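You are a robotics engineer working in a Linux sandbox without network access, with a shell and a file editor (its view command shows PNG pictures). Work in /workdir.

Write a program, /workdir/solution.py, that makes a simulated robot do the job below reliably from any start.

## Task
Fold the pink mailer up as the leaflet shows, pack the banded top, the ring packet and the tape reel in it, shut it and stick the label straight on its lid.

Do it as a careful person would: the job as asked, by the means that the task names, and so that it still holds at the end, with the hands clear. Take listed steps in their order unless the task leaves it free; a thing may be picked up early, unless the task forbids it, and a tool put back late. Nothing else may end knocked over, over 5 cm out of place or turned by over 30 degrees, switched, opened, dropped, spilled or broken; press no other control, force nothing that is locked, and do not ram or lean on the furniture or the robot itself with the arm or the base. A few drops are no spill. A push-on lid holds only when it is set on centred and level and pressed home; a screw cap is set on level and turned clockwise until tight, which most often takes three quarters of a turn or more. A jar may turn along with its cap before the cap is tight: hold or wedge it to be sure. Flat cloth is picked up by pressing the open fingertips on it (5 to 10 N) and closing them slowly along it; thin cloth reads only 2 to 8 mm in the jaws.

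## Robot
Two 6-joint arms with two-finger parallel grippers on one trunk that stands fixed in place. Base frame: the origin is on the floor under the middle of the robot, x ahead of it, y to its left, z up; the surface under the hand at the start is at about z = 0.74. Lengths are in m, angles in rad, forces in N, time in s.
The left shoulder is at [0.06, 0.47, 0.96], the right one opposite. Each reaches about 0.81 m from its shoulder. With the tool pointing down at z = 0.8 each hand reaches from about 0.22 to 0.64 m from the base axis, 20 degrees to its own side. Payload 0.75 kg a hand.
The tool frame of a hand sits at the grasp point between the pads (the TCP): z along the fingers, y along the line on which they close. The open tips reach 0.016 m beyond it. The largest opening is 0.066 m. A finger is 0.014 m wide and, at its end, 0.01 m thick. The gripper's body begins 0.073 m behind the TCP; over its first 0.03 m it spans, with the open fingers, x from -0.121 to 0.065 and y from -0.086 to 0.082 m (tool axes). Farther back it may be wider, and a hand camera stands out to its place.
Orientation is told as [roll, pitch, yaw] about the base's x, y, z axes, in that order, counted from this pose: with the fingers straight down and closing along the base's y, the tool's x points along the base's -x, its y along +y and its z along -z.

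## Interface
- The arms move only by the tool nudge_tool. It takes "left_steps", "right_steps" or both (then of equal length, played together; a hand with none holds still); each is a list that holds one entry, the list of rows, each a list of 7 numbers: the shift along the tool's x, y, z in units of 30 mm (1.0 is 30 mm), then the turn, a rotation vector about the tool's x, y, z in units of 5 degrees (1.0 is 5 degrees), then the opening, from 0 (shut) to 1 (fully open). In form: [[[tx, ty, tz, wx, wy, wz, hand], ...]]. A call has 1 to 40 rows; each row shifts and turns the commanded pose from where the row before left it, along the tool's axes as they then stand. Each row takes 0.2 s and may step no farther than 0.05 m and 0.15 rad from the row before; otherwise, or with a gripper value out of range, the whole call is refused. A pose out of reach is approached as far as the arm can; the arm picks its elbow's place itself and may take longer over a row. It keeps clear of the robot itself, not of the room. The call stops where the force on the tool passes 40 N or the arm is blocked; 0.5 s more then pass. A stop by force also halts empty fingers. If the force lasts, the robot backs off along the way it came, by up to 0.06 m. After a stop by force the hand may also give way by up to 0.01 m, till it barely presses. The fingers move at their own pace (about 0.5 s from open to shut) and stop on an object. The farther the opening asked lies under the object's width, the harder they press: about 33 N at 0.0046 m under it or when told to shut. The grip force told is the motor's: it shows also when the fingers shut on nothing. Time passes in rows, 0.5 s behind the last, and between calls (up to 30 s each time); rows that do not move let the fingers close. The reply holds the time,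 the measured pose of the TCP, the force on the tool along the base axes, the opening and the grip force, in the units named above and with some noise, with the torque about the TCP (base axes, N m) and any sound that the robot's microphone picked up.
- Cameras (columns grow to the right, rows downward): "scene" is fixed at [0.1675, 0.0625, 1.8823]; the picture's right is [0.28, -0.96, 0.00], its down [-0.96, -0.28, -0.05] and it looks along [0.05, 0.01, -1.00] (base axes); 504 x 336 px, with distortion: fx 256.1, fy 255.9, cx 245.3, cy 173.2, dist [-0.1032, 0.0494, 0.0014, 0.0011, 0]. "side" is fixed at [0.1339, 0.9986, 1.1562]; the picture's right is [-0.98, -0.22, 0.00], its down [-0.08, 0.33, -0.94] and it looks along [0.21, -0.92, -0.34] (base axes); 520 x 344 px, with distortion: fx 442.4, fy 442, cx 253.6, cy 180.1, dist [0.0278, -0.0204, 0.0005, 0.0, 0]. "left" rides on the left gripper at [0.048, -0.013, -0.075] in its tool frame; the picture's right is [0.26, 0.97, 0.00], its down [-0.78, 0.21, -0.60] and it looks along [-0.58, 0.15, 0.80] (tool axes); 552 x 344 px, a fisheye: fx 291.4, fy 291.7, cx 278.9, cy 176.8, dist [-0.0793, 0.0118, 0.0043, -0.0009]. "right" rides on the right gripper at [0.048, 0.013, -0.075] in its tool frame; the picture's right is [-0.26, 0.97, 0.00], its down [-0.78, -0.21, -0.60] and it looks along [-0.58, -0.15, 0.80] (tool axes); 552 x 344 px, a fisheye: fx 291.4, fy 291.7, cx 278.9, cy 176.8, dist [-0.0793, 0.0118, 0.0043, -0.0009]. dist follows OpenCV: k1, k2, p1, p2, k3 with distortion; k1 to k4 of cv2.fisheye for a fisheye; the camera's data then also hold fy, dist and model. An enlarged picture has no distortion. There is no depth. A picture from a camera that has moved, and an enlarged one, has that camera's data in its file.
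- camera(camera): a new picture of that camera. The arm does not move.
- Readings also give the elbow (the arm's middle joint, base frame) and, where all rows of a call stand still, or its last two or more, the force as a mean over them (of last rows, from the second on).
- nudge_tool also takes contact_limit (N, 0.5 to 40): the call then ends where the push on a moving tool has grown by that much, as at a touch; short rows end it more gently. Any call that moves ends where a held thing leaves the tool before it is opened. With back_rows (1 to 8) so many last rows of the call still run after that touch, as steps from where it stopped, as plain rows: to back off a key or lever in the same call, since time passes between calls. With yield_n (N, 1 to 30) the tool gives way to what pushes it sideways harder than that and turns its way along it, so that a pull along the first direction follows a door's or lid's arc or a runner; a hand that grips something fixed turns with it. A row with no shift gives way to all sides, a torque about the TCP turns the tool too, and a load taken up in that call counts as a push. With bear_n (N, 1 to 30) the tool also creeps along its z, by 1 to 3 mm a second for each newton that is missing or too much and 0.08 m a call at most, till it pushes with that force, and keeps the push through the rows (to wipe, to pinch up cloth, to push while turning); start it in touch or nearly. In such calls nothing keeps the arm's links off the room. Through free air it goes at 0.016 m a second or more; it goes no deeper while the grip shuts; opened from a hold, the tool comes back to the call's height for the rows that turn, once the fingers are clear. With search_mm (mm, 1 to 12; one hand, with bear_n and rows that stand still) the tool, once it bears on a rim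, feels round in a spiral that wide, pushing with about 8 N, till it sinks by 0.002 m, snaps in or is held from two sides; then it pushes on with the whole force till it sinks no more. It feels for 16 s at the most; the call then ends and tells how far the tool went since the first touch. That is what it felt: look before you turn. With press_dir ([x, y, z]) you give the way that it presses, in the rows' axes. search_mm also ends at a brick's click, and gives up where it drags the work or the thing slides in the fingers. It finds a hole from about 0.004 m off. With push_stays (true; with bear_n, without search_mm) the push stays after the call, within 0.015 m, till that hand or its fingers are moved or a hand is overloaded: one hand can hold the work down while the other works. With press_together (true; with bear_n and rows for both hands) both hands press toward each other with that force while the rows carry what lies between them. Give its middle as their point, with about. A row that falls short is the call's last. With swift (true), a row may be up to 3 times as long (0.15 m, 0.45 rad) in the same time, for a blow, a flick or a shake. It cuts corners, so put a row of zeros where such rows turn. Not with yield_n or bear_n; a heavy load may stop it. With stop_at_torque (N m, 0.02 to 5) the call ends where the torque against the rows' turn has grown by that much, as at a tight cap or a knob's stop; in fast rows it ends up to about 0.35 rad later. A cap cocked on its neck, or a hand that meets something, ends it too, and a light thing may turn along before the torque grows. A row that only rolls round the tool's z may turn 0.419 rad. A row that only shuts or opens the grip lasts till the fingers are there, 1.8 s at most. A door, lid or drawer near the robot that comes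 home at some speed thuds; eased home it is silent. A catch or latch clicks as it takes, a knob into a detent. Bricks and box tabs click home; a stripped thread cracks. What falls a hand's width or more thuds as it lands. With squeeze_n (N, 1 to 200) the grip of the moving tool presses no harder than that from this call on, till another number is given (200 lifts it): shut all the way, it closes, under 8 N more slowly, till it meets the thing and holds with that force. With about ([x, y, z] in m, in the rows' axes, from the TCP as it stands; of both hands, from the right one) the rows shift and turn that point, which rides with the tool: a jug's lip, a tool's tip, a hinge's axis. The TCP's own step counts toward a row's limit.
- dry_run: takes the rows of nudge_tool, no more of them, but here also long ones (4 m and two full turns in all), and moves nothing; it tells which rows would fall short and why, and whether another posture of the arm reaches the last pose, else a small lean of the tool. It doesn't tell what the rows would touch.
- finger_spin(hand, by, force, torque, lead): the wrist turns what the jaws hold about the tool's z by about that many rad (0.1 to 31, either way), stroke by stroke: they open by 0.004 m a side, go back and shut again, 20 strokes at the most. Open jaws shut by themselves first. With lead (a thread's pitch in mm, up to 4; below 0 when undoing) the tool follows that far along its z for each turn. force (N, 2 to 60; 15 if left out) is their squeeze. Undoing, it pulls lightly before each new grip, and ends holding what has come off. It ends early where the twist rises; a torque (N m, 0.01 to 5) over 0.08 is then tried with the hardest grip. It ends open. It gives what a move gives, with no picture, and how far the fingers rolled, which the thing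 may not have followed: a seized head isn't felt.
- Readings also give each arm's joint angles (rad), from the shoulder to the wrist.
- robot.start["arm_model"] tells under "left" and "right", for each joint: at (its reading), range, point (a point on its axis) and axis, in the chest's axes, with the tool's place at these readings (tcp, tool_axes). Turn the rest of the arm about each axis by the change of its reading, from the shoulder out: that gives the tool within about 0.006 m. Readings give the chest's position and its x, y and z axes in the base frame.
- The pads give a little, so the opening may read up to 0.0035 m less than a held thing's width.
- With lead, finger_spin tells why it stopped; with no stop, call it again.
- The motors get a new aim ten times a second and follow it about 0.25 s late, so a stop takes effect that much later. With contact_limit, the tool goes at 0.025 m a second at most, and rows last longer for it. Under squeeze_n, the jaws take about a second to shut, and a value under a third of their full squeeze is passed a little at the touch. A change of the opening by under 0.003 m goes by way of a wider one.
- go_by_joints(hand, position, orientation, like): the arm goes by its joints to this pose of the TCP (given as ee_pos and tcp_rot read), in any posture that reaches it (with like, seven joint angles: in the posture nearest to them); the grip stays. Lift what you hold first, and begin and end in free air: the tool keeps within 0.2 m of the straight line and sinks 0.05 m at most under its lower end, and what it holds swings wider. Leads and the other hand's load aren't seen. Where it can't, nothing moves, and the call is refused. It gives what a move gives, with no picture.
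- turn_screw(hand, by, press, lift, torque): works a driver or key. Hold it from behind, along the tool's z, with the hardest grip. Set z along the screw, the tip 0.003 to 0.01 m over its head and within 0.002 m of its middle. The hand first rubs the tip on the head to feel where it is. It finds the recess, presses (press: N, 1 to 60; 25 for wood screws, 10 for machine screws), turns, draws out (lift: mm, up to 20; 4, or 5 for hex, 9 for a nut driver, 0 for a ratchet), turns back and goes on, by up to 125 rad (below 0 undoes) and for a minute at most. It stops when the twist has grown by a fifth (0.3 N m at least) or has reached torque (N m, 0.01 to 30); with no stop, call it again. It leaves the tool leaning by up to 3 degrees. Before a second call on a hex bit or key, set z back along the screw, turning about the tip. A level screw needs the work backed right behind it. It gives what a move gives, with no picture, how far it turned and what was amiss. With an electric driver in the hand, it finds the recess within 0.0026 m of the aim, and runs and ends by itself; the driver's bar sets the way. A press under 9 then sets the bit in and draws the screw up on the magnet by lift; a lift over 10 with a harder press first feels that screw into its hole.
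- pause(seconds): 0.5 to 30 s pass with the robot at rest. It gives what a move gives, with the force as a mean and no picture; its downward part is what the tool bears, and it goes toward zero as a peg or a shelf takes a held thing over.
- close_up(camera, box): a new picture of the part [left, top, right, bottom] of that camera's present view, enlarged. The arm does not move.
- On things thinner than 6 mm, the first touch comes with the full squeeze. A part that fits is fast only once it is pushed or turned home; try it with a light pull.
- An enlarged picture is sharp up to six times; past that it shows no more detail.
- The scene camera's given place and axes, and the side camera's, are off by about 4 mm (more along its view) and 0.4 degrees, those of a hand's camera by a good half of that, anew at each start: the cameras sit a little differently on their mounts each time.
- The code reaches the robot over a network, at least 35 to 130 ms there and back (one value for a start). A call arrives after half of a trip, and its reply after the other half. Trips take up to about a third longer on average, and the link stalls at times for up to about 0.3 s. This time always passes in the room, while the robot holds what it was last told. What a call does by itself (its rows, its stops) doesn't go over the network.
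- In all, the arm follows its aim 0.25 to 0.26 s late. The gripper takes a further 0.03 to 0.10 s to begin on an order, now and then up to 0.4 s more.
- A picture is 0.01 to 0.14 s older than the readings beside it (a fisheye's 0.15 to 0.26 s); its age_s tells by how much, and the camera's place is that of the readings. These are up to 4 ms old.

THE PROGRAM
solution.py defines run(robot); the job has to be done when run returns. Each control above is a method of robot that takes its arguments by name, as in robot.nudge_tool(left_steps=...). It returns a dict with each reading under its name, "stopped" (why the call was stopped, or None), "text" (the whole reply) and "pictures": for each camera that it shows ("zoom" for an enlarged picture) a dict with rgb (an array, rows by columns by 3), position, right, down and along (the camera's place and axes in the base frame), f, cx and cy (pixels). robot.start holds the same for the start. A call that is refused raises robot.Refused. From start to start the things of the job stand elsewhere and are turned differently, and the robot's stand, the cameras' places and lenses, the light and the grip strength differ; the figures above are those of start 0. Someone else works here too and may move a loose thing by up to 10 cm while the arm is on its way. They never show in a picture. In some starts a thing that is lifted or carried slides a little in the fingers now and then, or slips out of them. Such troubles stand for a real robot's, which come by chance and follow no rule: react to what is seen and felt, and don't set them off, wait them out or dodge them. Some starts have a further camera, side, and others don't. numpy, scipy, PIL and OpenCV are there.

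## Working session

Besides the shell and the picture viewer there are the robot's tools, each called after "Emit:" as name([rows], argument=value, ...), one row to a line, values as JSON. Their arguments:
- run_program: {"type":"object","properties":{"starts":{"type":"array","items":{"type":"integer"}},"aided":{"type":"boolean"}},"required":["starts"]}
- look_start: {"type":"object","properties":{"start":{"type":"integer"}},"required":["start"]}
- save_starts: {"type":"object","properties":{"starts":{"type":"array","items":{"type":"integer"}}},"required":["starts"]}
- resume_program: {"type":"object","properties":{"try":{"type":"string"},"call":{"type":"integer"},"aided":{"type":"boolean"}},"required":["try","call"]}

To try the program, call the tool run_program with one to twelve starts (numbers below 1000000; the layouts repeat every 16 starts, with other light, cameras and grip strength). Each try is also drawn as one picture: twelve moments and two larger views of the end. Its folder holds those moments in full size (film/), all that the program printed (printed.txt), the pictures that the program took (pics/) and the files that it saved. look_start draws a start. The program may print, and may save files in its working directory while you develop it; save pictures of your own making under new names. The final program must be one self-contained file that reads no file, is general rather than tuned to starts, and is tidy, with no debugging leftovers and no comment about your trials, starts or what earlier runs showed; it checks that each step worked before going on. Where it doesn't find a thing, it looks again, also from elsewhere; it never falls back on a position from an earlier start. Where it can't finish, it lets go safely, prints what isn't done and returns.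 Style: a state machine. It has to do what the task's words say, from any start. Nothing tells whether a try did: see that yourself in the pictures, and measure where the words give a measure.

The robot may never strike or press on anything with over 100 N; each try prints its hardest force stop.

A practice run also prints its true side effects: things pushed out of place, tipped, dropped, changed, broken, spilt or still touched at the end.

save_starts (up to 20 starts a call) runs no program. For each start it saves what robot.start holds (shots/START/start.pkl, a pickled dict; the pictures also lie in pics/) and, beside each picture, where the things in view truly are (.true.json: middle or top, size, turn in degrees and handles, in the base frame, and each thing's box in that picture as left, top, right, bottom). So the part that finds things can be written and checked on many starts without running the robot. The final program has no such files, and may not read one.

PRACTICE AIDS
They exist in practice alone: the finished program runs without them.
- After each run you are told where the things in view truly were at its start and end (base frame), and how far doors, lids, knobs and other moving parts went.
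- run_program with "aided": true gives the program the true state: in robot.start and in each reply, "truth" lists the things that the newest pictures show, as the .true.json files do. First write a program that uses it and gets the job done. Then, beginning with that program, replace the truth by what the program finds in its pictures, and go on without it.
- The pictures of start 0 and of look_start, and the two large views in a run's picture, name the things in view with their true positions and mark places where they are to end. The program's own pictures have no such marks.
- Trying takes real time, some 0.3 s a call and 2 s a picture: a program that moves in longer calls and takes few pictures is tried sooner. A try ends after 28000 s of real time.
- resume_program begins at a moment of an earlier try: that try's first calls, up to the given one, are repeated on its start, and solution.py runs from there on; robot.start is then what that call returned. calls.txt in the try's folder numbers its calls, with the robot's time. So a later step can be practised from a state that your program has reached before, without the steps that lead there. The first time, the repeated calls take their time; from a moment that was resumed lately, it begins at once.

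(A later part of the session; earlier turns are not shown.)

```bash
cd /workdir && sed -n 305,384p src/c_job.py && cat stages.py dev.py
```

```text
        rest = self.folds["back"]
        self.enter_fork(rest - 10)
        self.folds["back"] = angle
        self.swing_fork(rest - 10, angle)
        snap(self, "over")
        self.body.call("pause", seconds=20)
        self.folds["back"] = 80
        self.swing_fork(angle, 68)
        self.leave_fork(68)

    def push_back(self, x):
        """Push the mailer away to x and square, with both fingertips of a hand at the foot of its back wall."""
        hand, R = "left" if self.place.x[1] > 0 else "right", tool(-90, 40)
        self.fly(hand, vec(0, -20, 120), R)
        self.go(hand, dict(p=vec(0, 28, 16), R=R, grip=1), free=True)
        self.place = Place(x, self.place.x[1], 0)
        self.go(hand, dict(p=vec(0, 44, 16), R=R, speed=0.04), dict(p=vec(0, -20, 120)), free=True)
        self.park(hand)

    def crease_front(self, angle):
        """Push the front wall over to this angle."""
        def push(a):
            R = pad_tool(-90, np.interp(a, [50, 110], [10, 32]), 8, 90)
            if a < 65:
                p = self.point("front", (30, -121.3), {"front": a}) - pad_corner(R, 0.5, -EY)
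                p = p + R[:, 2] * np.interp(a, [12, 22], [10, 17])
            else:
                p = against(R, {"front": a}, ["front"], (25, -104), 1, 0.5)
            along = vec(0, cosd(a), -sind(a))
            return dict(p=p, R=R, grip=0.5, speed=0.06, force=along * np.interp(a, [25, 55], [4, 0]))

        rest = self.folds["front"]
        entry = dict(push(rest), force=0 * EZ)
        self.fly("right", entry["p"] + [0, -8, 80], entry["R"])
        self.go("right", dict(entry, p=entry["p"] + [0, -8, 30]), dict(entry, p=entry["p"] + [0, -8, 0]), free=True)
        self.go("right", dict(push(rest), rows=3), *[push(a) for a in np.linspace(rest, 70, 7)[1:]])
        snap(self, "70")
        self.folds["front"] = angle
        self.go("right", *[push(a) for a in np.linspace(70, angle, 9)[1:]], free=True)
        snap(self, "over")
        self.body.call("pause", seconds=20)
        self.folds["front"] = 80
        leave = push(68)
        self.go("right", *[push(a) for a in np.linspace(angle, 68, 7)[1:]], dict(p=leave["p"] - 50 * leave["R"][:, 2]),
                dict(p=vec(190, -100, 150)), free=True)

    # -- the ears and the side walls

    def fold_ear(self, hand, wall, angle=116):
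        """Push an ear in with the shut fingers, low down, so that its wall stays as it stands."""
        ear = wall + " ear"

        def push(a):
            R = tool(np.interp(a, [0, 80], [10, -20]) if wall == "back" else -20, 50, 10)
            uv = (113, 62 if wall == "back" else -62)
            return dict(p=against(R, {**self.folds, "right " + ear: a}, ["right " + ear], uv), R=R, grip=0, speed=0.06)

        entry, last = push(0), push(angle)
        aside = entry["p"] + [0, 12 if wall == "back" else -12, 0]
        if self.tip(hand)[2] > 150:
            self.fly(hand, aside + [60, 0, 70], entry["R"])
        self.go(hand, dict(entry, p=aside + [35, 0, 35], speed=0.1), dict(entry, p=aside), free=True)
        self.folds[hand + " " + ear] = angle
        self.go(hand, *[push(a) for a in np.linspace(0, angle, 9)], dict(rows=5), free=True)
        snap(self, "ear")
        self.folds[hand + " " + ear] = 60
        self.go(hand, push(60), dict(p=push(60)["p"] + [45, 0, 25]), free=True)

    def spread_ears(self, hand):
        """Push in between two folded ears and spread the fingers, so that the ears stay in by themselves."""
        R = tool(-12, 52)
        self.go(hand, dict(p=vec(150, -10, 70), R=R, grip=0.62), dict(p=vec(122, 0, 22)), free=True)
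        self.folds.update({hand + " front ear": 147, hand + " back ear": 147})
        self.go(hand, dict(p=vec(52, 0, 18), speed=0.05), dict(grip=0.82, rows=4), dict(rows=8))
        snap(self, "spread")
        self.folds.update({hand + " front ear": 84, hand + " back ear": 84})
        self.go(hand, dict(grip=0.55), dict(p=vec(115, 0, 24), speed=0.05), dict(p=vec(170, -20, 100)), free=True)

    def fold_ears(self, hand):
        self.pin_flap(other(hand))
from dev import *
def lifted(job):
    job.lift_walls()
def back(job):
    job.pin_flap(); job.look(back=(0,55))
    job.crease_back(150)
    job.unpin(); job.park('left'); job.park('right')
    job.look(back=(0,100),front=(0,45))
def walls(job):
    job.push_back(0.415); job.look()
    job.pin_flap(); job.look(front=(0,45))
    job.crease_front(150); job.park('right')
    job.look(back=(60,100),front=(0,100))
def ears(job):
    for wall in ('back','front'): job.fold_ear('right',wall)
    job.spread_ears('right')
    job.park('right'); job.unpin(); job.park('left')
    job.fold_ears('left'); job.park('left')
    job.look(back=(50,95),front=(50,95)); state(job,'ears',1)
    job.erect('left','back'); job.erect('left','front'); job.park('left')
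    job.look(back=(50,95),front=(50,95)); state(job,'erect',1)
def raised(job):
    job.raise_side('left'); job.park('left')
    job.look(back=(50,95),front=(50,95)); state(job,'raised',1)
def left(job):
    assert job.roll_side('left')
    job.unpin(); job.park('right')
    job.look(back=(50,95),front=(50,95)); state(job,'left',1)
    job.carry('left',Place(0.355,0.05,0))
    job.hold_side('left')
    job.look(back=(50,95),front=(50,95))
def raised2(job):
    job.raise_side('right')
def right(job):
    assert job.roll_side('right')
    job.unpin(); job.park('left'); job.park('right')
    job.look(back=(50,95),front=(50,95))
    snap(job,'end',('side','scene'))
def play(robot,first,*names,quiet=0):
    job=watch(find_ckpt(robot,first) if isinstance(first,str) else first)
    if first in ('back','walls','ears'):
        keep=dict(job.folds); job.look(back=(0,100)); assert job.folds['back']>60,'replay diverged'
    for i,n in enumerate(names):
        J.snap=snap if i>=quiet else (lambda *a,**k:None)
        job.nocheck=i<quiet
        globals()[n](job); ckpt(job,n)
    return job
def packed(job):
    for n in GOODS:
        print(n,job.pack(n))
    job.park('left'); job.look(back=(50,95),front=(50,95)); snap(job,'packed',('scene',))
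def wings(job):
    job.hold_side('left'); job.look(back=(70,92))
    job.crease_tuck('right'); job.look(back=(70,92),lid=(-5,30),tuck=(30,80)); state(job,'tuck',1)
    job.crease_wing('right'); job.unpin(); job.park('left')
    job.hold_side('right'); job.look(back=(70,92),lid=(-5,30),tuck=(30,80))
    job.crease_wing('left'); job.unpin(); job.park('left'); job.park('right')
    job.look(back=(70,92),lid=(-5,30),tuck=(30,80),front=(70,92)); snap(job,'wings',('scene','side'))
def shut(job):
    job.tuck_in('left'); job.park('left'); job.park('right')
    job.look(); snap(job,'shut',('scene','side')); print(job.press_lid('left')); job.park('left'); job.look()
# development harness: loads src/*.py into one module, checkpoints, snapshots
import sys,types,glob,pickle,os,json
def load():
    m=types.ModuleType('job'); sys.modules['job']=m
    for f in sorted(glob.glob('/workdir/src/*.py')): exec(compile(open(f).read(),f,'exec'),m.__dict__)
    return m
J=load(); globals().update({k:v for k,v in J.__dict__.items() if not k.startswith('__')})
np.set_printoptions(precision=3,suppress=True,linewidth=200)
class Counted:
    def __init__(s,robot,n=0): s._r=robot; s.n=n; s.start=robot.start; s.Refused=robot.Refused; s.truth={}
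    def __getattr__(s,k):
        f=getattr(s._r,k)
        def g(**a):
            s.n+=1
            r=f(**a)
            for t in r.get('truth',[]): s.truth[t['name']]=dict(t,n=s.n)
            for l in r['text'].split('\n'):
                if 'heard' in l or 'fell short' in l or 'falls short' in l: print('  [%d] %s'%(s.n,l[:200]))
            if 'left_force' in r:
                with open('log.txt','a') as o: o.write('%d %s t=%.1f '%(s.n,k,r['time_s'])+' '.join('%s p%s F%s w%.1f'%(h[0],np.round(np.array(r[h+'_ee_pos'])*1000).astype(int),np.round(r[h+'_force']).astype(int),r[h+'_width']*1000) for h in HANDS)+'\n')
            if r['stopped']: print('  [%d] STOP'%s.n,r['stopped'])
            return r
        return g
def ckpt(job,name):
    r=job.body.robot; job.body.robot=None
    pickle.dump((r.n,job),open(f'ck_{name}.pkl','wb')); job.body.robot=r
    print(f'== checkpoint {name}: call {r.n}, t={job.body.reply["time_s"]}')
def restore(robot,path):
    n,job=pickle.load(open(path,'rb')); job.body.robot=Counted(robot,n); return job
def find_ckpt(robot,name):
    # newest checkpoint of that name that matches the resumed state
    for f in sorted(glob.glob(f'/workdir/runs/*/ck_{name}.pkl'),key=os.path.getmtime,reverse=True):
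        n,job=pickle.load(open(f,'rb'))
        d=np.array(job.body.reply['right_joint angles']+job.body.reply['left_joint angles'])-(robot.start['right_joint angles']+robot.start['left_joint angles'])
        if abs(job.body.reply['time_s']-robot.start['time_s'])<5 and np.abs(d).max()<0.06:
            job.body.robot=Counted(robot,n); job.body.__dict__.setdefault('clicks',0); print('restored',f,n); return job
    raise Exception('no checkpoint '+str(robot.start['time_s']))
SN=[0]
def snap(job,tag,cams=('side',),centre=(0,20,70),half=150,truth=True):
    b=job.body; SN[0]+=1
    cams=[c for c in cams if c!='side' or getattr(job,'has_side',True)]
    for c in cams:
        if c=='side':
            if not hasattr(b,'side_view'): b.side_view=b.picture('side')
            v=b.side_view; P=job.place.at(centre); q=v.project(P); h=half*MM*v.data['f']/np.linalg.norm(P-v.t)
            v=b.picture('side',[max(0,q[0]-1.5*h),max(0,q[1]-h),min(519,q[0]+1.5*h),min(343,q[1]+h)])
        elif c=='scene': v=b.from_above(job.place.at(np.array(centre)+np.array([[1,1,0],[-1,1,0],[1,-1,0],[-1,-1,0]])*half*0.8))
        else: v=b.picture(c)
        cv2.imwrite(f's{SN[0]:02d}_{tag}_{c}.png',v.rgb[:,:,::-1]); 
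        vv=View.__new__(View); vv.__dict__={k:x for k,x in v.__dict__.items() if k not in('light','pink','evidence')}
        pickle.dump((vv,job.place.x,{h:(a.q,a.width) for h,a in job.arms.items()},dict(b.robot.truth),b.robot.n),open(f's{SN[0]:02d}_{tag}_{c}.pkl','wb'))
    state(job,f'{SN[0]:02d} {tag}',len(cams) if truth else 0)
def state(job,tag,k=0):
    b=job.body; T=b.robot.truth; s=''
    if k:
        for n,t in sorted(T.items()):
            if t['n']>b.robot.n-k and 'now' in t and abs(t['now'])>2.5: s+=' %s=%d'%(''.join(w[0] for w in n.split()[2:]).upper(),round(t['now']))
        f=true_folds(T)
        for h in HANDS:
            if f.get(h+' inner',0)+f.get(h+' top',0)>130:
                R,t=panel_frames(f)[h+' inner']; e=R@vec(SIGN[h]*237.1,0,CARD/2)+t; s+=' %stab u%.1f w%.1f'%(h[0],abs(e[0]),e[2])
        m=T.get('pink mailer')
        if m and m['n']>b.robot.n-k: s+=' | box %s yaw %.1f tilt %s'%(np.round(job.place.local(m['centre'])).astype(int),m['yaw']+90-np.degrees(job.place.x[2]),m['tilt'])
    print(f'[{b.robot.n}] {tag}:',' '.join('%s%s e%s F%s w%.0f'%(h[0].upper(),np.round(job.place.local(a.pose()[0])).astype(int),np.round(b.error(h)@job.place.R/MM).astype(int),np.round(a.load@job.place.R).astype(int),a.width/MM) for h,a in job.arms.items() if a.pose()[0][2]<1.0 and not(job.anchor and job.anchor[0]==h)).replace('  ',' ').replace('  ',' '),s)

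def tip(job,h,tag=''):
    a=job.arms[h]; print('   ',tag,h[0].upper(),np.round(job.place.local(a.pose()[0]),1),'dq',np.round((a.q-a.aim)*1000).astype(int),'F',np.round(a.load@job.place.R).astype(int))

import clear
JOB=[None]; LAST=[{}]
_plan=Body.plan
def plan(self,ways):
    steps=_plan(self,ways); job=JOB[0]
    if job is not None and job.place is not None and not getattr(job,'nocheck',0):
        n=max(map(len,steps.values())); res={}; f0,f1=LAST[0],dict(job.folds)
        for i in sorted(set(np.linspace(0,n-1,min(n,6)).astype(int))):
            t=(i+1)/n; f={k:f0.get(k,0)*(1-t)+f1.get(k,0)*t for k in {*f0,*f1}}
            clear.check(job,{h:steps[h][i][:2] if h in steps else (a.q,a.grip) for h,a in self.arms.items()},f,res)
        LAST[0]=f1; r=clear.report(res,6)
        if r: print('  [%d] near: %s'%(self.robot.n+1,r))
    return steps
def watch(job): JOB[0]=job; LAST[0]=dict(job.folds); Body.plan=plan; return job

def short(n): return n.replace('pink mailer ','').replace(' wall top',' top').replace(' wall','').replace('tuck flap','tuck').replace('lid wing','wing')
def true_folds(T): return {short(n):t['now'] for n,t in T.items() if 'now' in t}
def reload_view(f):
    vv,px,Q,T,n=pickle.load(open(f,'rb')); v=View(dict(vv.data,rgb=vv.rgb)); v.R,v.t=vv.R,vv.t; v.camera=vv.camera
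    return v,Place(*px),T
def overlay(v,place,folds,scale=1):
    im=cv2.resize(v.rgb[:,:,::-1].copy(),None,fx=scale,fy=scale,interpolation=cv2.INTER_CUBIC)
    for q in v.project(rim_points(place,folds,v.t)):
        if abs(q).max()<3000: cv2.circle(im,tuple(np.round((q+0.5)*scale-0.5).astype(int).tolist()),1 if scale>1 else 0,(0,255,0),-1)
    return im

J.snap=snap
def run_view(job,path):
    d=json.load(open(path[:-4]+'.json')); v=View(dict(d,rgb=cv2.imread(path)[:,:,::-1].copy())); v.camera='scene'; job.body.correct(v); return v

# ---- offline rehearsal: the arms follow their aims exactly, nothing is seen
class Mock:
    n=0; truth={}
def rehearse(path,place=None):
    n,job=pickle.load(open(path,'rb')); b=job.body; b.robot=Mock()
    job.nocheck=0
    if place is not None: job.place=place
    def call(name,**a):
        b.robot.n+=1; b.clicks=b.robot.n
        if name=='go_by_joints': b.arms[a['hand']].reading=np.delete(a['like'],2)
        if name=='nudge_tool':
            for h,arm in b.arms.items():
                if h+'_steps' in a:
                    arm.reading=arm.aim-arm.offset; arm.width=max(arm.grip*0.066+np.linalg.norm(arm.force)*0.0002,0.002)
                    m=np.minimum(arm.aim-arm.LOW,arm.HIGH-arm.aim); d=np.linalg.norm(arm.chain(arm.aim)[2][3]-arm.shoulder)
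                    if m.min()<0.15 or d>0.58 or abs(arm.aim[4])<0.2: print('  [%d] %s q'%(b.robot.n,h),np.round(arm.aim,2),'reach %.3f'%d)
        return dict(stopped=None,text='click')
    b.call=call; job.look=lambda **k:None
    J.snap=lambda job,tag,*a,**k:state(job,tag)
    for a in b.arms.values(): a.learn=lambda:None
    return watch(job)
```

```bash
cd /workdir && cat src/b_move.py
```

```text
# ---------------------------------------------------------------- moving and looking

def tool(azimuth, tilt, spin=0):
    """Tool axes in the mailer's frame, for a right hand. The hand leans by `tilt` degrees toward `azimuth`
    (0 is right, -90 the front); with no spin the fingers close level and the camera is underneath."""
    return rot_z(np.radians(azimuth)) @ rot_y(np.radians(tilt)) @ np.diag([1.0, -1, -1]) @ rot_z(np.radians(spin))


def pad_tool(facing, out, side=0, camera=-90):
    """Tool axes with the fingers closing along the azimuth `facing`. The hand leans that way by `out` degrees, and by
    `side` degrees toward its camera, which stands `camera` degrees round from there."""
    return rot_z(np.radians(facing)) @ rot_y(np.radians(out)) @ tool(camera, side)


def pad_corner(R, grip, outward):
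    """From the middle of the hand: the lower corner of the outer finger's pad, with the height of the lowest point."""
    y = R[:, 1] * np.sign(R[:, 1] @ outward)
    corner = 33 * grip * y - 7 * R[:, 0] * np.sign(R[2, 0].round(6))
    return corner + EZ * min(0, 10 * y[2])


def finger_shape(fingers):
    """Points on the edges of the fingers named by 1 and -1 (mm, in the tool's axes, from the inner edge of the end)."""
    z = np.arange(0, 90, 2.0)
    wide, thick = np.minimum(28, 7 + z * 0.32), np.clip(0.45 * z, 10, 26)
    return np.concatenate([np.c_[sx * x, sy * y, -z] for sx in (1, -1) for sy in fingers
                           for x, y in ((wide, 0 * z), (7 + 0 * z, thick), ((wide + 7) / 2, thick / 2))])


def against(R, folds, panels, uv, finger=0, grip=0.0, face=-1):
    """Where the hand is when a finger (0 for both, shut) touches, over `uv`, the outer face of some panels that lie
    in one plane. With face=1 it is the inner face."""
    axes, shift = panel_frames(folds)[panels[0]]
    points = finger_shape([finger] if finger else [1, -1]) @ R.T @ axes + vec(*uv, 0)
    outlines = [np.array(PANELS[name][3], np.float32) for name in panels]
    over = [any(cv2.pointPolygonTest(o, (u, v), False) >= 0 for o in outlines) for u, v, _ in points]
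    height = CARD * (face > 0) - face * (face * points[over, 2]).min()
    return axes @ vec(*uv, height) + shift - R[:, 1] * 33 * grip * finger


class Way:
    """A waypoint of the fingertips in the base frame. What is left out stays as it was."""

    def __init__(self, p=None, R=None, grip=None, force=None, speed=0.08, rows=1):
        self.p, self.R, self.grip, self.force, self.speed, self.rows = p, R, grip, force, speed, rows


class Body:
    """Both arms and the cameras."""

    def __init__(self, robot):
        self.robot = robot
        self.arms = {h: Arm(h, robot.start) for h in HANDS}
        self.scene = View(robot.start["pictures"]["scene"])
        self.scene_error = np.zeros(6)
        self.reply = robot.start
        self.clicks = 0

    def call(self, name, **arguments):
        reply = getattr(self.robot, name)(**arguments)
        self.clicks += len(re.findall(r"heard:.*click", reply["text"]))
        if "left_joint angles" in reply:
            self.reply = reply
            for arm in self.arms.values():
                arm.read(reply)
        return reply

    def jump(self, hand, p, R, like=None):
        """Go through free air by the joints. This also ties the commanded pose to a known one."""
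        arm = self.arms[hand]
        q = arm.solve(p, R, vec(1, 0.5, 1.5, 0, 1, 0) if like is None else like)
        if q is None:
            raise Trouble("the %s hand cannot reach a pose it needs" % hand)
        command = q - arm.offset - arm.trail(q, 0)
        tcp, axes = arm.chain(command, arm.TO_TCP)[:2]
        self.call("go_by_joints", hand=hand, position=tcp.tolist(), like=np.insert(command, 2, 0).tolist(),
                  orientation=Rotation.from_matrix(axes @ DOWN).as_euler("xyz").tolist())
        arm.command, arm.aim, arm.force, arm.bias, arm.travel = command, arm.q, np.zeros(3), np.zeros(6), np.zeros(6)
        arm.lean = np.clip((q - arm.q) / (arm.trail(q, 0) - arm.trail(q, 1)), -1, 1)

    def leg(self, arm, state, way):
        """A function giving (p, R, grip, force) part of the way to a waypoint, and how many rows it needs."""
        q, grip0, force0 = state
        p0, R0 = arm.pose(q)
        p1, R1 = p0 if way.p is None else way.p, R0 if way.R is None else way.R
        grip1, force1 = grip0 if way.grip is None else way.grip, force0 if way.force is None else way.force
        twist = turn_of(R0.T @ R1)
        rows = max(way.rows, np.linalg.norm(p1 - p0) / (0.2 * way.speed), np.linalg.norm(twist) / 0.09,
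                   np.linalg.norm(force1 - force0) / 4)
        notches = max(1, int(abs(grip1 - grip0) / 0.065))
        return (lambda t: (p0 + (p1 - p0) * t, R0 @ turn(twist * t),
                           grip1 + (grip0 - grip1) * np.floor((1 - t) * notches + 0.49) / notches,
                           force0 + (force1 - force0) * t)), int(np.ceil(rows - 1e-6))

    def plan(self, ways):
        """Joint angles, grips and forces, row by row, for lists of waypoints that the hands pass together."""
        state = {h: (self.arms[h].aim, self.arms[h].grip, self.arms[h].force) for h in ways}
        steps = {h: [] for h in ways}
        for i in range(max(map(len, ways.values()))):
            legs = {h: self.leg(self.arms[h], state[h], w[i] if i < len(w) else Way()) for h, w in ways.items()}
            n = max(rows for _, rows in legs.values())
            for rows in (n, 2 * n, 4 * n):
                paths = {h: self.joint_path(self.arms[h], state[h][0], part, rows) for h, (part, _) in legs.items()}
                if all(paths.values()):
                    break
            else:
                raise Trouble("a hand cannot follow its path")
            for h, path in paths.items():
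                steps[h] += path
                state[h] = path[-1]
        return steps

    @staticmethod
    def joint_path(arm, q, part, rows):
        path = []
        for t in np.arange(1, rows + 1) / rows:
            p, R, grip, force = part(t)
            before, q = q, arm.solve(p, R, q)
            if q is None or np.abs(q - before).max() > 0.2:
                return None
            path.append((q, grip, force))
        return path

    def move(self, ways, free=False, holding=False, **options):
        """Pass the waypoints. `free` says that the hands end touching nothing, `holding` that they carry a thing."""
        steps = self.plan(ways)
        for h in steps:
            self.arms[h].travel = np.zeros(6)
            if free:
                self.arms[h].bias = np.zeros(6)
        first = 0
        while first < max(map(len, steps.values())):
            rows = {h + "_steps": [[self.arms[h].row_to(*s) for s in steps[h][first:first + 40]]] for h in steps}
            reply = self.call("nudge_tool", **rows, **options)
            if not reply["stopped"]:
                first += 40
                continue
            for h, arm in self.arms.items():
                steps.setdefault(h, [(arm.aim, arm.grip, arm.force)] * max(map(len, steps.values())))
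                arm.halted()
            row = re.search(r"in row (\d+)", reply["stopped"])
            if holding or not row or "held thing left" not in reply["stopped"]:
                raise Stopped(reply["stopped"])
            first += max(1, int(row.group(1)) - 1)
        for h in ways if free else ():
            self.arms[h].learn()

    def error(self, hand):
        """How far the fingertips are from where they were sent."""
        arm = self.arms[hand]
        return arm.pose()[0] - arm.pose(arm.aim)[0]

    def settle(self, *hands, within=1.5 * MM):
        """Work off what friction has left of the last move. Only for hands that touch nothing."""
        for _ in range(3):
            off = [h for h in hands if np.linalg.norm(self.error(h)) > within]
            if not off:
                return
            rows = {}
            for h in off:
                arm = self.arms[h]
                goal, miss = arm.aim, arm.q - arm.aim
                sliding = (miss * arm.lean < 0) & (np.abs(arm.lean) > 0.9)
                arm.bias += 0.5 * miss * sliding
                arm.aim = goal + miss * (np.abs(miss) > 0.0008)
                rows[h + "_steps"] = [[arm.row_to(goal, arm.grip, arm.force)]]
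            self.call("nudge_tool", **rows)

    def picture(self, camera, box=None):
        if box is None:
            view = View(self.call("camera", camera=camera)["pictures"][camera])
        else:
            view = View(self.call("close_up", camera=camera, box=[int(round(x)) for x in box])["pictures"]["zoom"])
        view.camera = camera
        view.reading = self.arms[camera].reading if camera in self.arms else None
        self.correct(view)
        return view

    def correct(self, view):
        """Put the camera of a view where it truly was."""
        R, t = view.told
        if view.camera in self.arms:
            arm = self.arms[view.camera]
            view.R, view.t = hand_camera(arm, view, arm.offset, arm.mount)
        elif view.camera == "scene":
            view.R, view.t = turn(self.scene_error[:3]) @ R, t + self.scene_error[3:]

    def from_above(self, points, margin=0.02):
        """An enlarged scene picture that holds these points."""
        q = self.scene.project(points)
        pad = margin * self.scene.data["f"] / np.linalg.norm(np.mean(points, 0) - self.scene.t)
        h, w = self.scene.light.shape
        low, high = np.maximum(q.min(0) - pad, 0), np.minimum(q.max(0) + pad, [w, h])
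        return self.picture("scene", [*low, *high])


def hand_camera(arm, view, offset, mount):
    p0, R0 = arm.pose(view.reading)
    p1, R1 = arm.pose(view.reading + offset)
    return R1 @ turn(mount[:3]) @ R0.T @ view.told[0], p1 + R1 @ (R0.T @ (view.told[1] - p0) + mount[3:])


def find_blank(view):
    """The place of the flat blank, by laying its shape over the pink of a picture in all turns."""
    cell = 0.004
    xs, ys = np.arange(-0.1, 0.85, cell), np.arange(-0.6, 0.6, cell)
    q = view.project(np.stack(np.meshgrid(xs, ys, [TABLE + CARD * MM], indexing="ij"), -1)[:, :, 0])
    pink = view.sample(view.pink, q)
    bright = view.inside(q) & (view.sample(view.light, q) > 75)
    level = np.median(pink[bright]) + 0.1
    score = np.where(bright, np.where(pink > level, 1.0, -1.0), 0).astype(np.float32)
    half = np.array([p for line in BLANK_HALF for p in line])
    shape = np.r_[half, half[::-1] * [-1, 1]]
    best = (-np.inf,)
    for yaw in np.radians(np.arange(-70, 71, 2)):
        pattern = np.zeros((161, 161), np.float32)
        corners = np.c_[shape, np.zeros(len(shape))] @ rot_z(yaw - np.pi / 2).T * MM / cell + 80
        cv2.fillPoly(pattern, [np.round(corners[:, 1::-1]).astype(np.int32)], 1)
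        fit = cv2.filter2D(score, -1, pattern, borderType=cv2.BORDER_CONSTANT) / pattern.sum()
        i, j = np.unravel_index(fit.argmax(), fit.shape)
        best = max(best, (fit[i, j], xs[i], ys[j], yaw))
    return fit_blank(view, Place(*best[1:])) if best[0] > 0.5 else None


def fit_blank(view, place, reaches=(10, 5, 3)):
    P, N = blank_outline()
    for reach in reaches:
        seen, edge, normal = view.match_outline(place.at(P), N @ place.R.T, reach)
        if seen.sum() < 60:
            return None
        fit = least_squares(lambda x: ((view.project(Place(*x).at(P[seen])) - edge) * normal).sum(1), place.x,
                            loss="cauchy", f_scale=reach / 8, x_scale=0.01)
        place = Place(*fit.x)
    return place


def locate_camera(view, place):
    """Move a view's camera to where the flat blank says it is; gives the weight matrix of that pose, or None."""
    P, N = blank_outline()
    P, N = place.at(P), N @ place.R.T
    for reach in (36, 24, 14, 8, 5, 4):
        seen, edge, normal = view.match_outline(P, N, reach)
        if seen.sum() < 40:
            return None

        def misfit(x):
            q = view.project(P[seen], turn(x[:3]) @ view.R, view.t + x[3:])
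            return np.r_[((q - edge) * normal).sum(1), x[:3] * 3, x[3:] * 30]

        fit = least_squares(misfit, np.zeros(6), loss="soft_l1" if reach > 10 else "cauchy", f_scale=reach / 10,
                            x_scale=0.01)
        view.R, view.t = turn(fit.x[:3]) @ view.R, view.t + fit.x[3:]
    if (np.abs(fit.fun[:-6]) < 0.5).sum() < max(90, 0.75 * seen.sum()):
        return None
    spread = np.linalg.inv(fit.jac.T @ fit.jac) * 0.36 + np.diag([0.001 ** 2] * 3 + [0.0003 ** 2] * 3)
    return np.linalg.cholesky(np.linalg.inv(spread)).T


def calibrate(body, place, views):
    """Fit the joints' offsets, the cameras' mounts and the blank's place to located hand pictures."""
    def misfit(x):
        true, out = Place(*(place.x + x[24:])), []
        spin = true.R @ place.R.T
        for view, weight in views:
            own = x[:12] if view.camera == "left" else x[12:24]
            R, t = hand_camera(body.arms[view.camera], view, own[:6], own[6:])
            out += list(weight @ np.r_[turn_of(spin @ view.R @ R.T), true.at(place.local(view.t)) - t])
        return np.r_[out, x / np.r_[np.tile([0.015, 0.006, 0.008, 0.04, 0.04, 0.04] + [0.003] * 6, 2), [0.01] * 3]]

    fit = least_squares(misfit, np.zeros(27), loss="soft_l1", x_scale=0.01)
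    for arm, own in zip(body.arms.values(), (fit.x[:12], fit.x[12:24])):
        arm.aim = arm.aim + own[:6] - arm.offset
        arm.offset, arm.mount = own[:6], own[6:]
    return Place(*(place.x + fit.x[24:])), np.sqrt(np.mean(fit.fun[:-27] ** 2))


def body_clearance(p, R, points):
    """How far (mm) some points are from the gripper's rail, camera and bracket."""
    local = (points - p) @ R / MM
    return min(np.linalg.norm(np.maximum(0, np.maximum(low - local, local - high)), axis=1).min()
               for low, high in np.array([((-30, -86, -117), (30, 86, -89)), ((35, -30, -115), (66, 30, -88)),
                                          ((-121, -25, -160), (-35, 25, -113))]))


BASE_EDGE = np.array([(x, y, 0.833) for x in (0.10, 0.12, 0.14, 0.16, 0.18) for y in np.arange(-0.7, 0.7, 0.02)])
```

```bash
cd /workdir && cat src/a_base.py
```

```text
import re

import cv2
import numpy as np
from scipy.ndimage import map_coordinates
from scipy.optimize import least_squares
from scipy.spatial.transform import Rotation

MM = 0.001
TABLE = 0.74
HANDS = ("left", "right")
SIGN = {"left": -1, "right": 1}
EX, EY, EZ = np.eye(3)
DOWN = np.diag([-1.0, 1.0, -1.0])


class Trouble(Exception):
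    """A step that could not be done."""


class Stopped(Trouble):
    """A move that the robot ended early."""


def vec(*x):
    return np.array(x, float)


def unit(v):
    v = np.asarray(v, float)
    return v / (np.linalg.norm(v, axis=-1, keepdims=True) + 1e-12)


def turn(v):
    return Rotation.from_rotvec(v).as_matrix()


def turn_of(R):
    return Rotation.from_matrix(R).as_rotvec()


def rot_y(a):
    c, s = np.cos(a), np.sin(a)
    return np.array([[c, 0, s], [0, 1, 0], [-s, 0, c]])


def rot_z(a):
    c, s = np.cos(a), np.sin(a)
    return np.array([[c, -s, 0], [s, c, 0], [0, 0, 1]])


def wrap(a, period=2 * np.pi):
    return (a + period / 2) % period - period / 2


def sind(a):
    return np.sin(np.radians(a))


def cosd(a):
    return np.cos(np.radians(a))


# ---------------------------------------------------------------- arms

class Arm:
    """Kinematics of one arm, with its joints' offsets, sag and friction. Poses are those of the fingertips."""

    UPPER = vec(0.05955, 0, 0.3)
    FOREARM, TO_TCP, TO_TIP = 0.3, 0.1997, 0.2157
    LOW = vec(-3.05, -1.81, 0.04, -3.05, -1.83, -3.05)
    HIGH = vec(3.05, 1.22, 3.10, 3.05, 2.19, 3.05)
    STIFFNESS = vec(80, 265, 340, 30, 90, 30)
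    PLAY = vec(2.5, 0, 0, 3, 3.5, 3.3) * 1e-3

    def __init__(self, hand, start):
        self.hand, self.side = hand, SIGN[hand]
        self.shoulder = np.array(start["chest position"]) + vec(0.06, -0.47 * self.side, 0)
        self.mirror = vec(self.side, 1, 1, self.side, 1, self.side)
        self.offset = np.zeros(6)
        self.mount = np.zeros(6)
        self.lag = np.array([[0, 3.7, 3.3, 12, 7, 0], [0, 0.7, -0.2, 12, 7, 0]]) * 1e-3
        self.lag_samples = np.ones((2, 6))
        self.bias = np.zeros(6)
        self.lean = np.zeros(6)
        self.travel = np.zeros(6)
        self.force = np.zeros(3)
        self.grip = 1.0
        self.read(start)
        self.aim = self.q.copy()
        self.command = self.q.copy()

    def read(self, reply):
        self.reading = np.delete(reply[self.hand + "_joint angles"], 2)
        self.width = reply[self.hand + "_width"]
        self.load = np.array(reply[self.hand + "_force"])

    @property
    def q(self):
        return self.reading + self.offset

    def chain(self, q, length=TO_TIP):
        q = q * self.mirror
        R0 = rot_z(q[0])
        R1 = R0 @ rot_y(q[1])
        elbow = self.shoulder + R1 @ self.UPPER
        R2 = R1 @ rot_y(q[2])
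        wrist = elbow + R2[:, 2] * self.FOREARM
        R3 = R2 @ rot_z(q[3])
        R = R3 @ rot_y(q[4]) @ rot_z(q[5])
        points = np.array([self.shoulder, self.shoulder, elbow, wrist, wrist, wrist])
        axes = np.array([EZ, R0[:, 1], R0[:, 1], R2[:, 2], R3[:, 1], R[:, 2]]) * self.mirror[:, None]
        return wrist + R[:, 2] * length, R, points, axes

    def pose(self, q=None):
        return self.chain(self.q if q is None else q)[:2]

    def solve(self, p, R, near):
        """Joint angles for a pose, in the posture nearest to `near`; None if there are none."""
        w = p - R[:, 2] * self.TO_TIP - self.shoulder
        upper, d = np.linalg.norm(self.UPPER), np.linalg.norm(w)
        if not 0.1 < d < upper + self.FOREARM - 1e-4:
            return None
        crook = np.arctan2(self.UPPER[0], self.UPPER[2])
        bend = np.arccos((d * d - upper ** 2 - self.FOREARM ** 2) / (2 * upper * self.FOREARM))
        lift = np.arctan2(self.FOREARM * np.sin(bend), upper + self.FOREARM * np.cos(bend))
        q0, q1, q2 = np.arctan2(w[1], w[0]), np.arctan2(np.hypot(w[0], w[1]), w[2]) - lift - crook, bend + crook
        W = (rot_z(q0) @ rot_y(q1 + q2)).T @ R
        q3, q4, q5 = np.arctan2(W[1, 2], W[0, 2]), np.arccos(np.clip(W[2, 2], -1, 1)), np.arctan2(W[2, 1], -W[2, 0])
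        both = [vec(q0, q1, q2, q3, q4, q5) * self.mirror,
                vec(q0, q1, q2, wrap(q3 + np.pi), -q4, wrap(q5 + np.pi)) * self.mirror]
        q = min(both, key=lambda x: np.abs(x - near).sum())
        return q if (q > self.LOW).all() and (q < self.HIGH).all() else None

    def weight(self, q):
        """The torques that gravity puts on the joints."""
        p, R, points, axes = self.chain(q)
        masses = ((0.8, (points[1] + points[2]) / 2, 1), (0.7, (points[2] + 2 * points[3]) / 3, 2),
                  (0.3, points[3], 3), (0.9, p - 0.126 * R[:, 2] - 0.01 * R[:, 0], 5))
        torque = np.zeros(6)
        for mass, centre, last in masses:
            torque[:last + 1] += (np.cross(centre - points, -9.81 * mass * EZ) * axes).sum(1)[:last + 1]
        return torque

    def trail(self, q, lean):
        """How far the joints rest from their command, having last moved in the directions `lean`."""
        return self.weight(q) * (self.lag[0] * (1 - lean) + self.lag[1] * (1 + lean)) / 2 - self.PLAY * lean

    def learn(self):
        """Refine the shoulder's and the elbow's friction from a move that has just ended in free air."""
        for j in (1, 2):
            if abs(self.travel[j]) > 0.015:
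                k = int(self.travel[j] > 0)
                self.lag_samples[k, j] += 1
                seen = (self.reading[j] - self.command[j]) / self.weight(self.q)[j]
                self.lag[k, j] += (seen - self.lag[k, j]) / min(self.lag_samples[k, j], 8)

    def halted(self):
        """After a stop the arm is left where it stands, pushing on nothing."""
        self.command, self.aim = self.reading - self.trail(self.q, 0), self.q
        self.force, self.lean, self.bias = np.zeros(3), np.zeros(6), np.zeros(6)

    def row_to(self, q, grip, force):
        """The row that brings the joints to q and pushes with `force`, with sag and friction allowed for."""
        step = q - self.aim
        self.lean = np.clip(self.lean + step / 0.002, -1, 1)
        self.travel = np.where(self.travel * step < 0, 0, self.travel) + step
        p, _, points, axes = self.chain(q)
        push = (np.cross(p - points, force) * axes).sum(1) / self.STIFFNESS
        command = q - self.offset - self.trail(q, self.lean) - self.bias + push
        p0, R0 = self.chain(self.command, self.TO_TCP)[:2]
        p1, R1 = self.chain(command, self.TO_TCP)[:2]
        self.aim, self.command, self.grip, self.force = q, command, grip, force
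        return [*(R0.T @ (p1 - p0) / 0.03), *(np.degrees(turn_of(R0.T @ R1)) / 5), float(grip)]


# ---------------------------------------------------------------- pictures

class View:
    """A picture with the place of its camera."""

    def __init__(self, picture):
        self.data = {k: v for k, v in picture.items() if k != "rgb"}
        self.rgb = picture["rgb"]
        u, _, vt = np.linalg.svd(np.array([picture["right"], picture["down"], picture["along"]]).T)
        self.R, self.t = u @ vt, np.array(picture["position"])
        self.told = self.R, self.t
        smooth = cv2.GaussianBlur(self.rgb.astype(np.float32), (0, 0), 0.7)
        self.light = smooth.mean(2)
        self.pink = (smooth[..., 0] - smooth[..., 1]) / (self.light + 20)
        self.evidence = np.where(self.pink > 0.2, 1, np.where(self.light > 75, -1, 0)).astype(np.int8)

    def project(self, P, R=None, t=None):
        X = (np.asarray(P) - (self.t if t is None else t)) @ (self.R if R is None else R)
        d, k = self.data, self.data.get("dist")
        if d.get("model") == "fisheye":
            r = np.hypot(X[..., 0], X[..., 1]) + 1e-12
            a = np.minimum(np.arctan2(r, X[..., 2]), 1.4)
            s = a * (1 + k[0] * a ** 2 + k[1] * a ** 4 + k[2] * a ** 6 + k[3] * a ** 8) / r
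            x, y = X[..., 0] * s, X[..., 1] * s
        else:
            z = np.maximum(X[..., 2], 1e-3)
            x, y = X[..., 0] / z, X[..., 1] / z
            if d.get("model") == "radial":
                r2 = x * x + y * y
                s = 1 + k[0] * r2 + k[1] * r2 ** 2 + k[4] * r2 ** 3
                x, y = (x * s + 2 * k[2] * x * y + k[3] * (r2 + 2 * x * x),
                        y * s + k[2] * (r2 + 2 * y * y) + 2 * k[3] * x * y)
        return np.stack([d["f"] * x + d["cx"], d.get("fy", d["f"]) * y + d["cy"]], -1)

    def inside(self, q, margin=2):
        h, w = self.light.shape
        return (q[..., 0] > margin) & (q[..., 0] < w - 1 - margin) & (q[..., 1] > margin) & (q[..., 1] < h - 1 - margin)

    @staticmethod
    def sample(image, q):
        return map_coordinates(image, [q[..., 1], q[..., 0]], order=1, mode="nearest")

    def pink_edges(self, q, normal, reach):
        """For each pixel q: how far along its normal the pink ends, and whether it does."""
        s, k = np.arange(-reach - 2.5, reach + 2.51, 0.5), 5
        xy = q[:, None] + normal[:, None] * s[None, :, None]
        pink, light = self.sample(self.pink, xy), self.sample(self.light, xy)
        drop = (pink[:, :-2 * k] - pink[:, 2 * k:]) * (light[:, 2 * k:] > 70) * (light[:, :-2 * k] > 60)
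        first, rows = np.argmax(drop - 0.0005 * np.abs(s[k:-k]), 1), np.arange(len(q))
        step = (pink * (light + 20))[rows[:, None], first[:, None] + np.arange(2 * k + 1)]
        share = np.clip((step - step[:, -1:]) / (step[:, :1] - step[:, -1:] + 1e-6), 0, 1).sum(1)
        return s[first] + 0.5 * (share - 0.5), self.inside(xy).all(1) & (drop[rows, first] > 0.1)

    def match_outline(self, P, N, reach):
        """Which points P of a flat outline with normals N show as an edge, with the edge's pixels and normals."""
        q = self.project(P)
        along = self.project(P + np.cross(N, EZ) * MM) - q
        normal = unit(np.stack([along[:, 1], -along[:, 0]], 1))
        normal *= np.sign((normal * (self.project(P + N * MM) - q)).sum(1))[:, None]
        shift, seen = self.pink_edges(q, normal, reach)
        seen &= (P - self.t) @ self.R[:, 2] > 0.03
        return seen, (q + normal * shift[:, None])[seen], normal[seen]


# ---------------------------------------------------------------- the flat blank
# The mailer's frame: u to its right, v to its back, w up, in mm from the middle of the floor's underside.

CARD = 2.7
BLANK_HALF = [
    [(0, -110.6), (5.6, -112.2), (9.5, -115.8), (11, -121.3), (80, -121.3)],
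    [(81, -119.4), (99.2, -118.1), (124, -103.8), (124, -55.8), (120, -51.5)],
    [(125, -50.4), (156.3, -50.4)], [(157, -46.3), (232.8, -43), (232.8, -11)],
    [(232.8, 11), (232.8, 43), (157, 46.3)], [(156.3, 50.4), (125, 50.4)],
    [(120, 52), (124, 56.5), (124, 104), (99.4, 118.5), (82, 119.6)],
    [(76, 125), (82, 125.7), (93, 129.3), (103.4, 134.7), (113.8, 142), (125, 152.4), (135.2, 164.2), (135.2, 187),
     (73, 210)],
    [(67, 219), (67, 262), (65.3, 269.8), (60.5, 277), (53.5, 281.6), (45.5, 283.3), (0, 283.3)]]


def blank_outline(step=4):
    P, N = [], []
    for line in BLANK_HALF:
        for a, b in zip(np.array(line), np.array(line[1:])):
            n, d = max(1, int(np.linalg.norm(b - a) / step)), unit(b - a)
            for t in (np.arange(n) + 0.5) / n:
                u, v = a + (b - a) * t
                P += [(u, v, CARD), (-u, v, CARD)]
                N += [(d[1], -d[0], 0), (-d[1], -d[0], 0)]
    return np.array(P), np.array(N)


class Place:
    """Where the mailer stands: the middle of its floor, and its turn from square to the robot."""

    def __init__(self, x, y, yaw):
        self.x = vec(x, y, yaw)
        self.origin, self.R = vec(x, y, TABLE), rot_z(yaw - np.pi / 2)

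    def at(self, P):
        return np.asarray(P, float) * MM @ self.R.T + self.origin

    def local(self, P):
        return (np.asarray(P) - self.origin) @ self.R / MM


# ---------------------------------------------------------------- the mailer as hinged panels

def panel_table():
    """name: (parent, a point of the crease, the way out from it, outline), all as they lie in the flat blank."""
    def both(half):
        return half + [(-u, v) for u, v in half[::-1] if u]

    ear = [(80, 51.7), (120, 51.7), (124, 56), (124, 104), (99.3, 118.3), (80, 119.6)]
    table = {
        "floor": (None, None, None, both([(83.2, -49), (83.2, 49)])),
        "front": ("floor", (0, -49), (0, -1), both(BLANK_HALF[0] + [(80, -49)])),
        "back": ("floor", (0, 49), (0, 1), both([(80, 49), (80, 122.2)])),
        "lid": ("back", (0, 122.2), (0, 1), both([(72.5, 122.2), (72.5, 217.3)])),
        "tuck": ("lid", (0, 217.3), (0, 1), both([(67, 217.3)] + BLANK_HALF[-1][1:-1]))}
    for side, s in SIGN.items():
        for name, parent, u, outline in (
                ("front ear", "front", 80, [(u, -v) for u, v in ear[::-1]]),
                ("back ear", "back", 80, ear),
                ("wing", "lid", 72.5, [(72.5, 125)] + BLANK_HALF[-2][1:-1] + [(72.5, 210.2)]),
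                ("outer", "floor", 83.2, [(83.2, -50.4), (156.2, -50.4), (156.2, 50.4), (83.2, 50.4)]),
                ("top", side + " outer", 156.2, [(156.2, -46.3), (163, -46.3), (163, 46.3), (156.2, 46.3)]),
                ("inner", side + " top", 163, [(163, -46.3), (232.8, -43), (232.8, 43), (163, 46.3)])):
            table[side + " " + name] = (parent, (s * u, 0), (s, 0), [(s * u, v) for u, v in outline[::s]])
    return table


PANELS = panel_table()


def panel_frames(folds):
    """For each panel, the turn and shift that take it from the flat blank to where these folds (degrees) put it."""
    frames = {"floor": (np.eye(3), np.zeros(3))}
    for name, (parent, crease, out, _) in PANELS.items():
        if parent:
            R0, t0 = frames[parent]
            R, c = turn(vec(out[1], -out[0], 0) * np.radians(folds.get(name, 0))), vec(*crease, CARD / 2)
            frames[name] = R0 @ R, R0 @ (c - R @ c) + t0
    return frames


def panel_rims(step=5):
    """Points round each panel's outline, the directions along it, and the panels they belong to."""
    points, along, owner = [], [], []
    for i, (_, _, _, outline) in enumerate(PANELS.values()):
        corners = np.array(outline, float)
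        for a, b in zip(corners, np.roll(corners, -1, 0)):
            n = int(np.ceil(np.linalg.norm(b - a) / step))
            points += [a + (b - a) * t for t in np.arange(n) / n]
            along += [(b - a) / n] * n
            owner += [i] * n
    return np.array(points), np.array(along), np.array(owner)


RIM, RIM_STEP, RIM_OWNER = panel_rims()


def rim_points(place, folds, eye, shift=0.0):
    """The rims of the faces that the mailer turns toward an eye, in the base frame."""
    frames = panel_frames(folds)
    R, t = (np.array([frames[name][k] for name in PANELS]) for k in (0, 1))
    upper = ((place.local(eye) - t) * R[:, :, 2]).sum(1) > CARD / 2
    flat = np.c_[RIM + shift * RIM_STEP, CARD * upper[RIM_OWNER]]
    return place.at(np.einsum("nij,nj->ni", R[RIM_OWNER], flat) + t[RIM_OWNER])


def silhouette(view, place, folds):
    q = np.round(np.clip(view.project(rim_points(place, folds, view.t)), -2000, 2000) * 16).astype(np.int32)
    mask = np.zeros(view.light.shape, np.uint8)
    for i in range(len(PANELS)):
        cv2.fillPoly(mask, [q[RIM_OWNER == i]], 1, shift=4)
    return mask


def likeness(views, place, folds):
    """How much pink the mailer's silhouette covers, less the bright background that it covers."""
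    return sum(float(view.evidence[silhouette(view, place, folds) > 0].sum()) for view in views)


def scan_fold(views, place, folds, name, angles):
    return max(angles, key=lambda a: likeness(views, place, {**folds, name: a}))


def fit_mailer(views, place, folds, loose=(), reaches=(8, 4, 3), slack=0.01):
    """Fit the place and the folds named in `loose` to the pink edges in some views.
    Gives both, how uncertain each loose fold is, and the number of edge points that agree."""
    def model(x):
        return Place(*x[:3]), {**folds, **dict(zip(loose, x[3:]))}

    x = guess = np.r_[place.x, [folds.get(name, 0) for name in loose]]
    prior = np.r_[slack, slack, 8 * slack, [20] * len(loose)]
    for reach in reaches:
        matches = []
        for view in views:
            mask, P = silhouette(view, *model(x)), rim_points(*model(x), view.t, 0.5)
            q = view.project(P)
            along = view.project(rim_points(*model(x), view.t, 0.7)) - q
            normal = unit(np.c_[along[:, 1], -along[:, 0]])
            ahead, behind = (view.sample(mask.astype(np.float32), q + s * 3 * normal) for s in (1, -1))
            normal *= np.sign(behind - ahead)[:, None]
            shift, seen = view.pink_edges(q, normal, reach)
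            seen &= (np.abs(behind - ahead) > 0.9) & ((P - view.t) @ view.R[:, 2] > 0.03)
            matches.append((view, seen, (q + normal * shift[:, None])[seen], normal[seen]))

        def misfit(y):
            return np.concatenate([((view.project(rim_points(*model(y), view.t, 0.5)[seen]) - edge) * normal).sum(1)
                                   for view, seen, edge, normal in matches] + [(y - guess) / prior * 0.5])

        fit = least_squares(misfit, x, loss="cauchy", f_scale=max(reach / 5, 0.7), x_scale=prior, max_nfev=12)
        x = fit.x
    doubt = np.sqrt(np.diag(np.linalg.inv(fit.jac.T @ fit.jac + np.diag(0.01 / prior ** 2))))
    return *model(x), dict(zip(loose, doubt[3:])), int((np.abs(fit.fun[:-len(x)]) < 1.2).sum())
```

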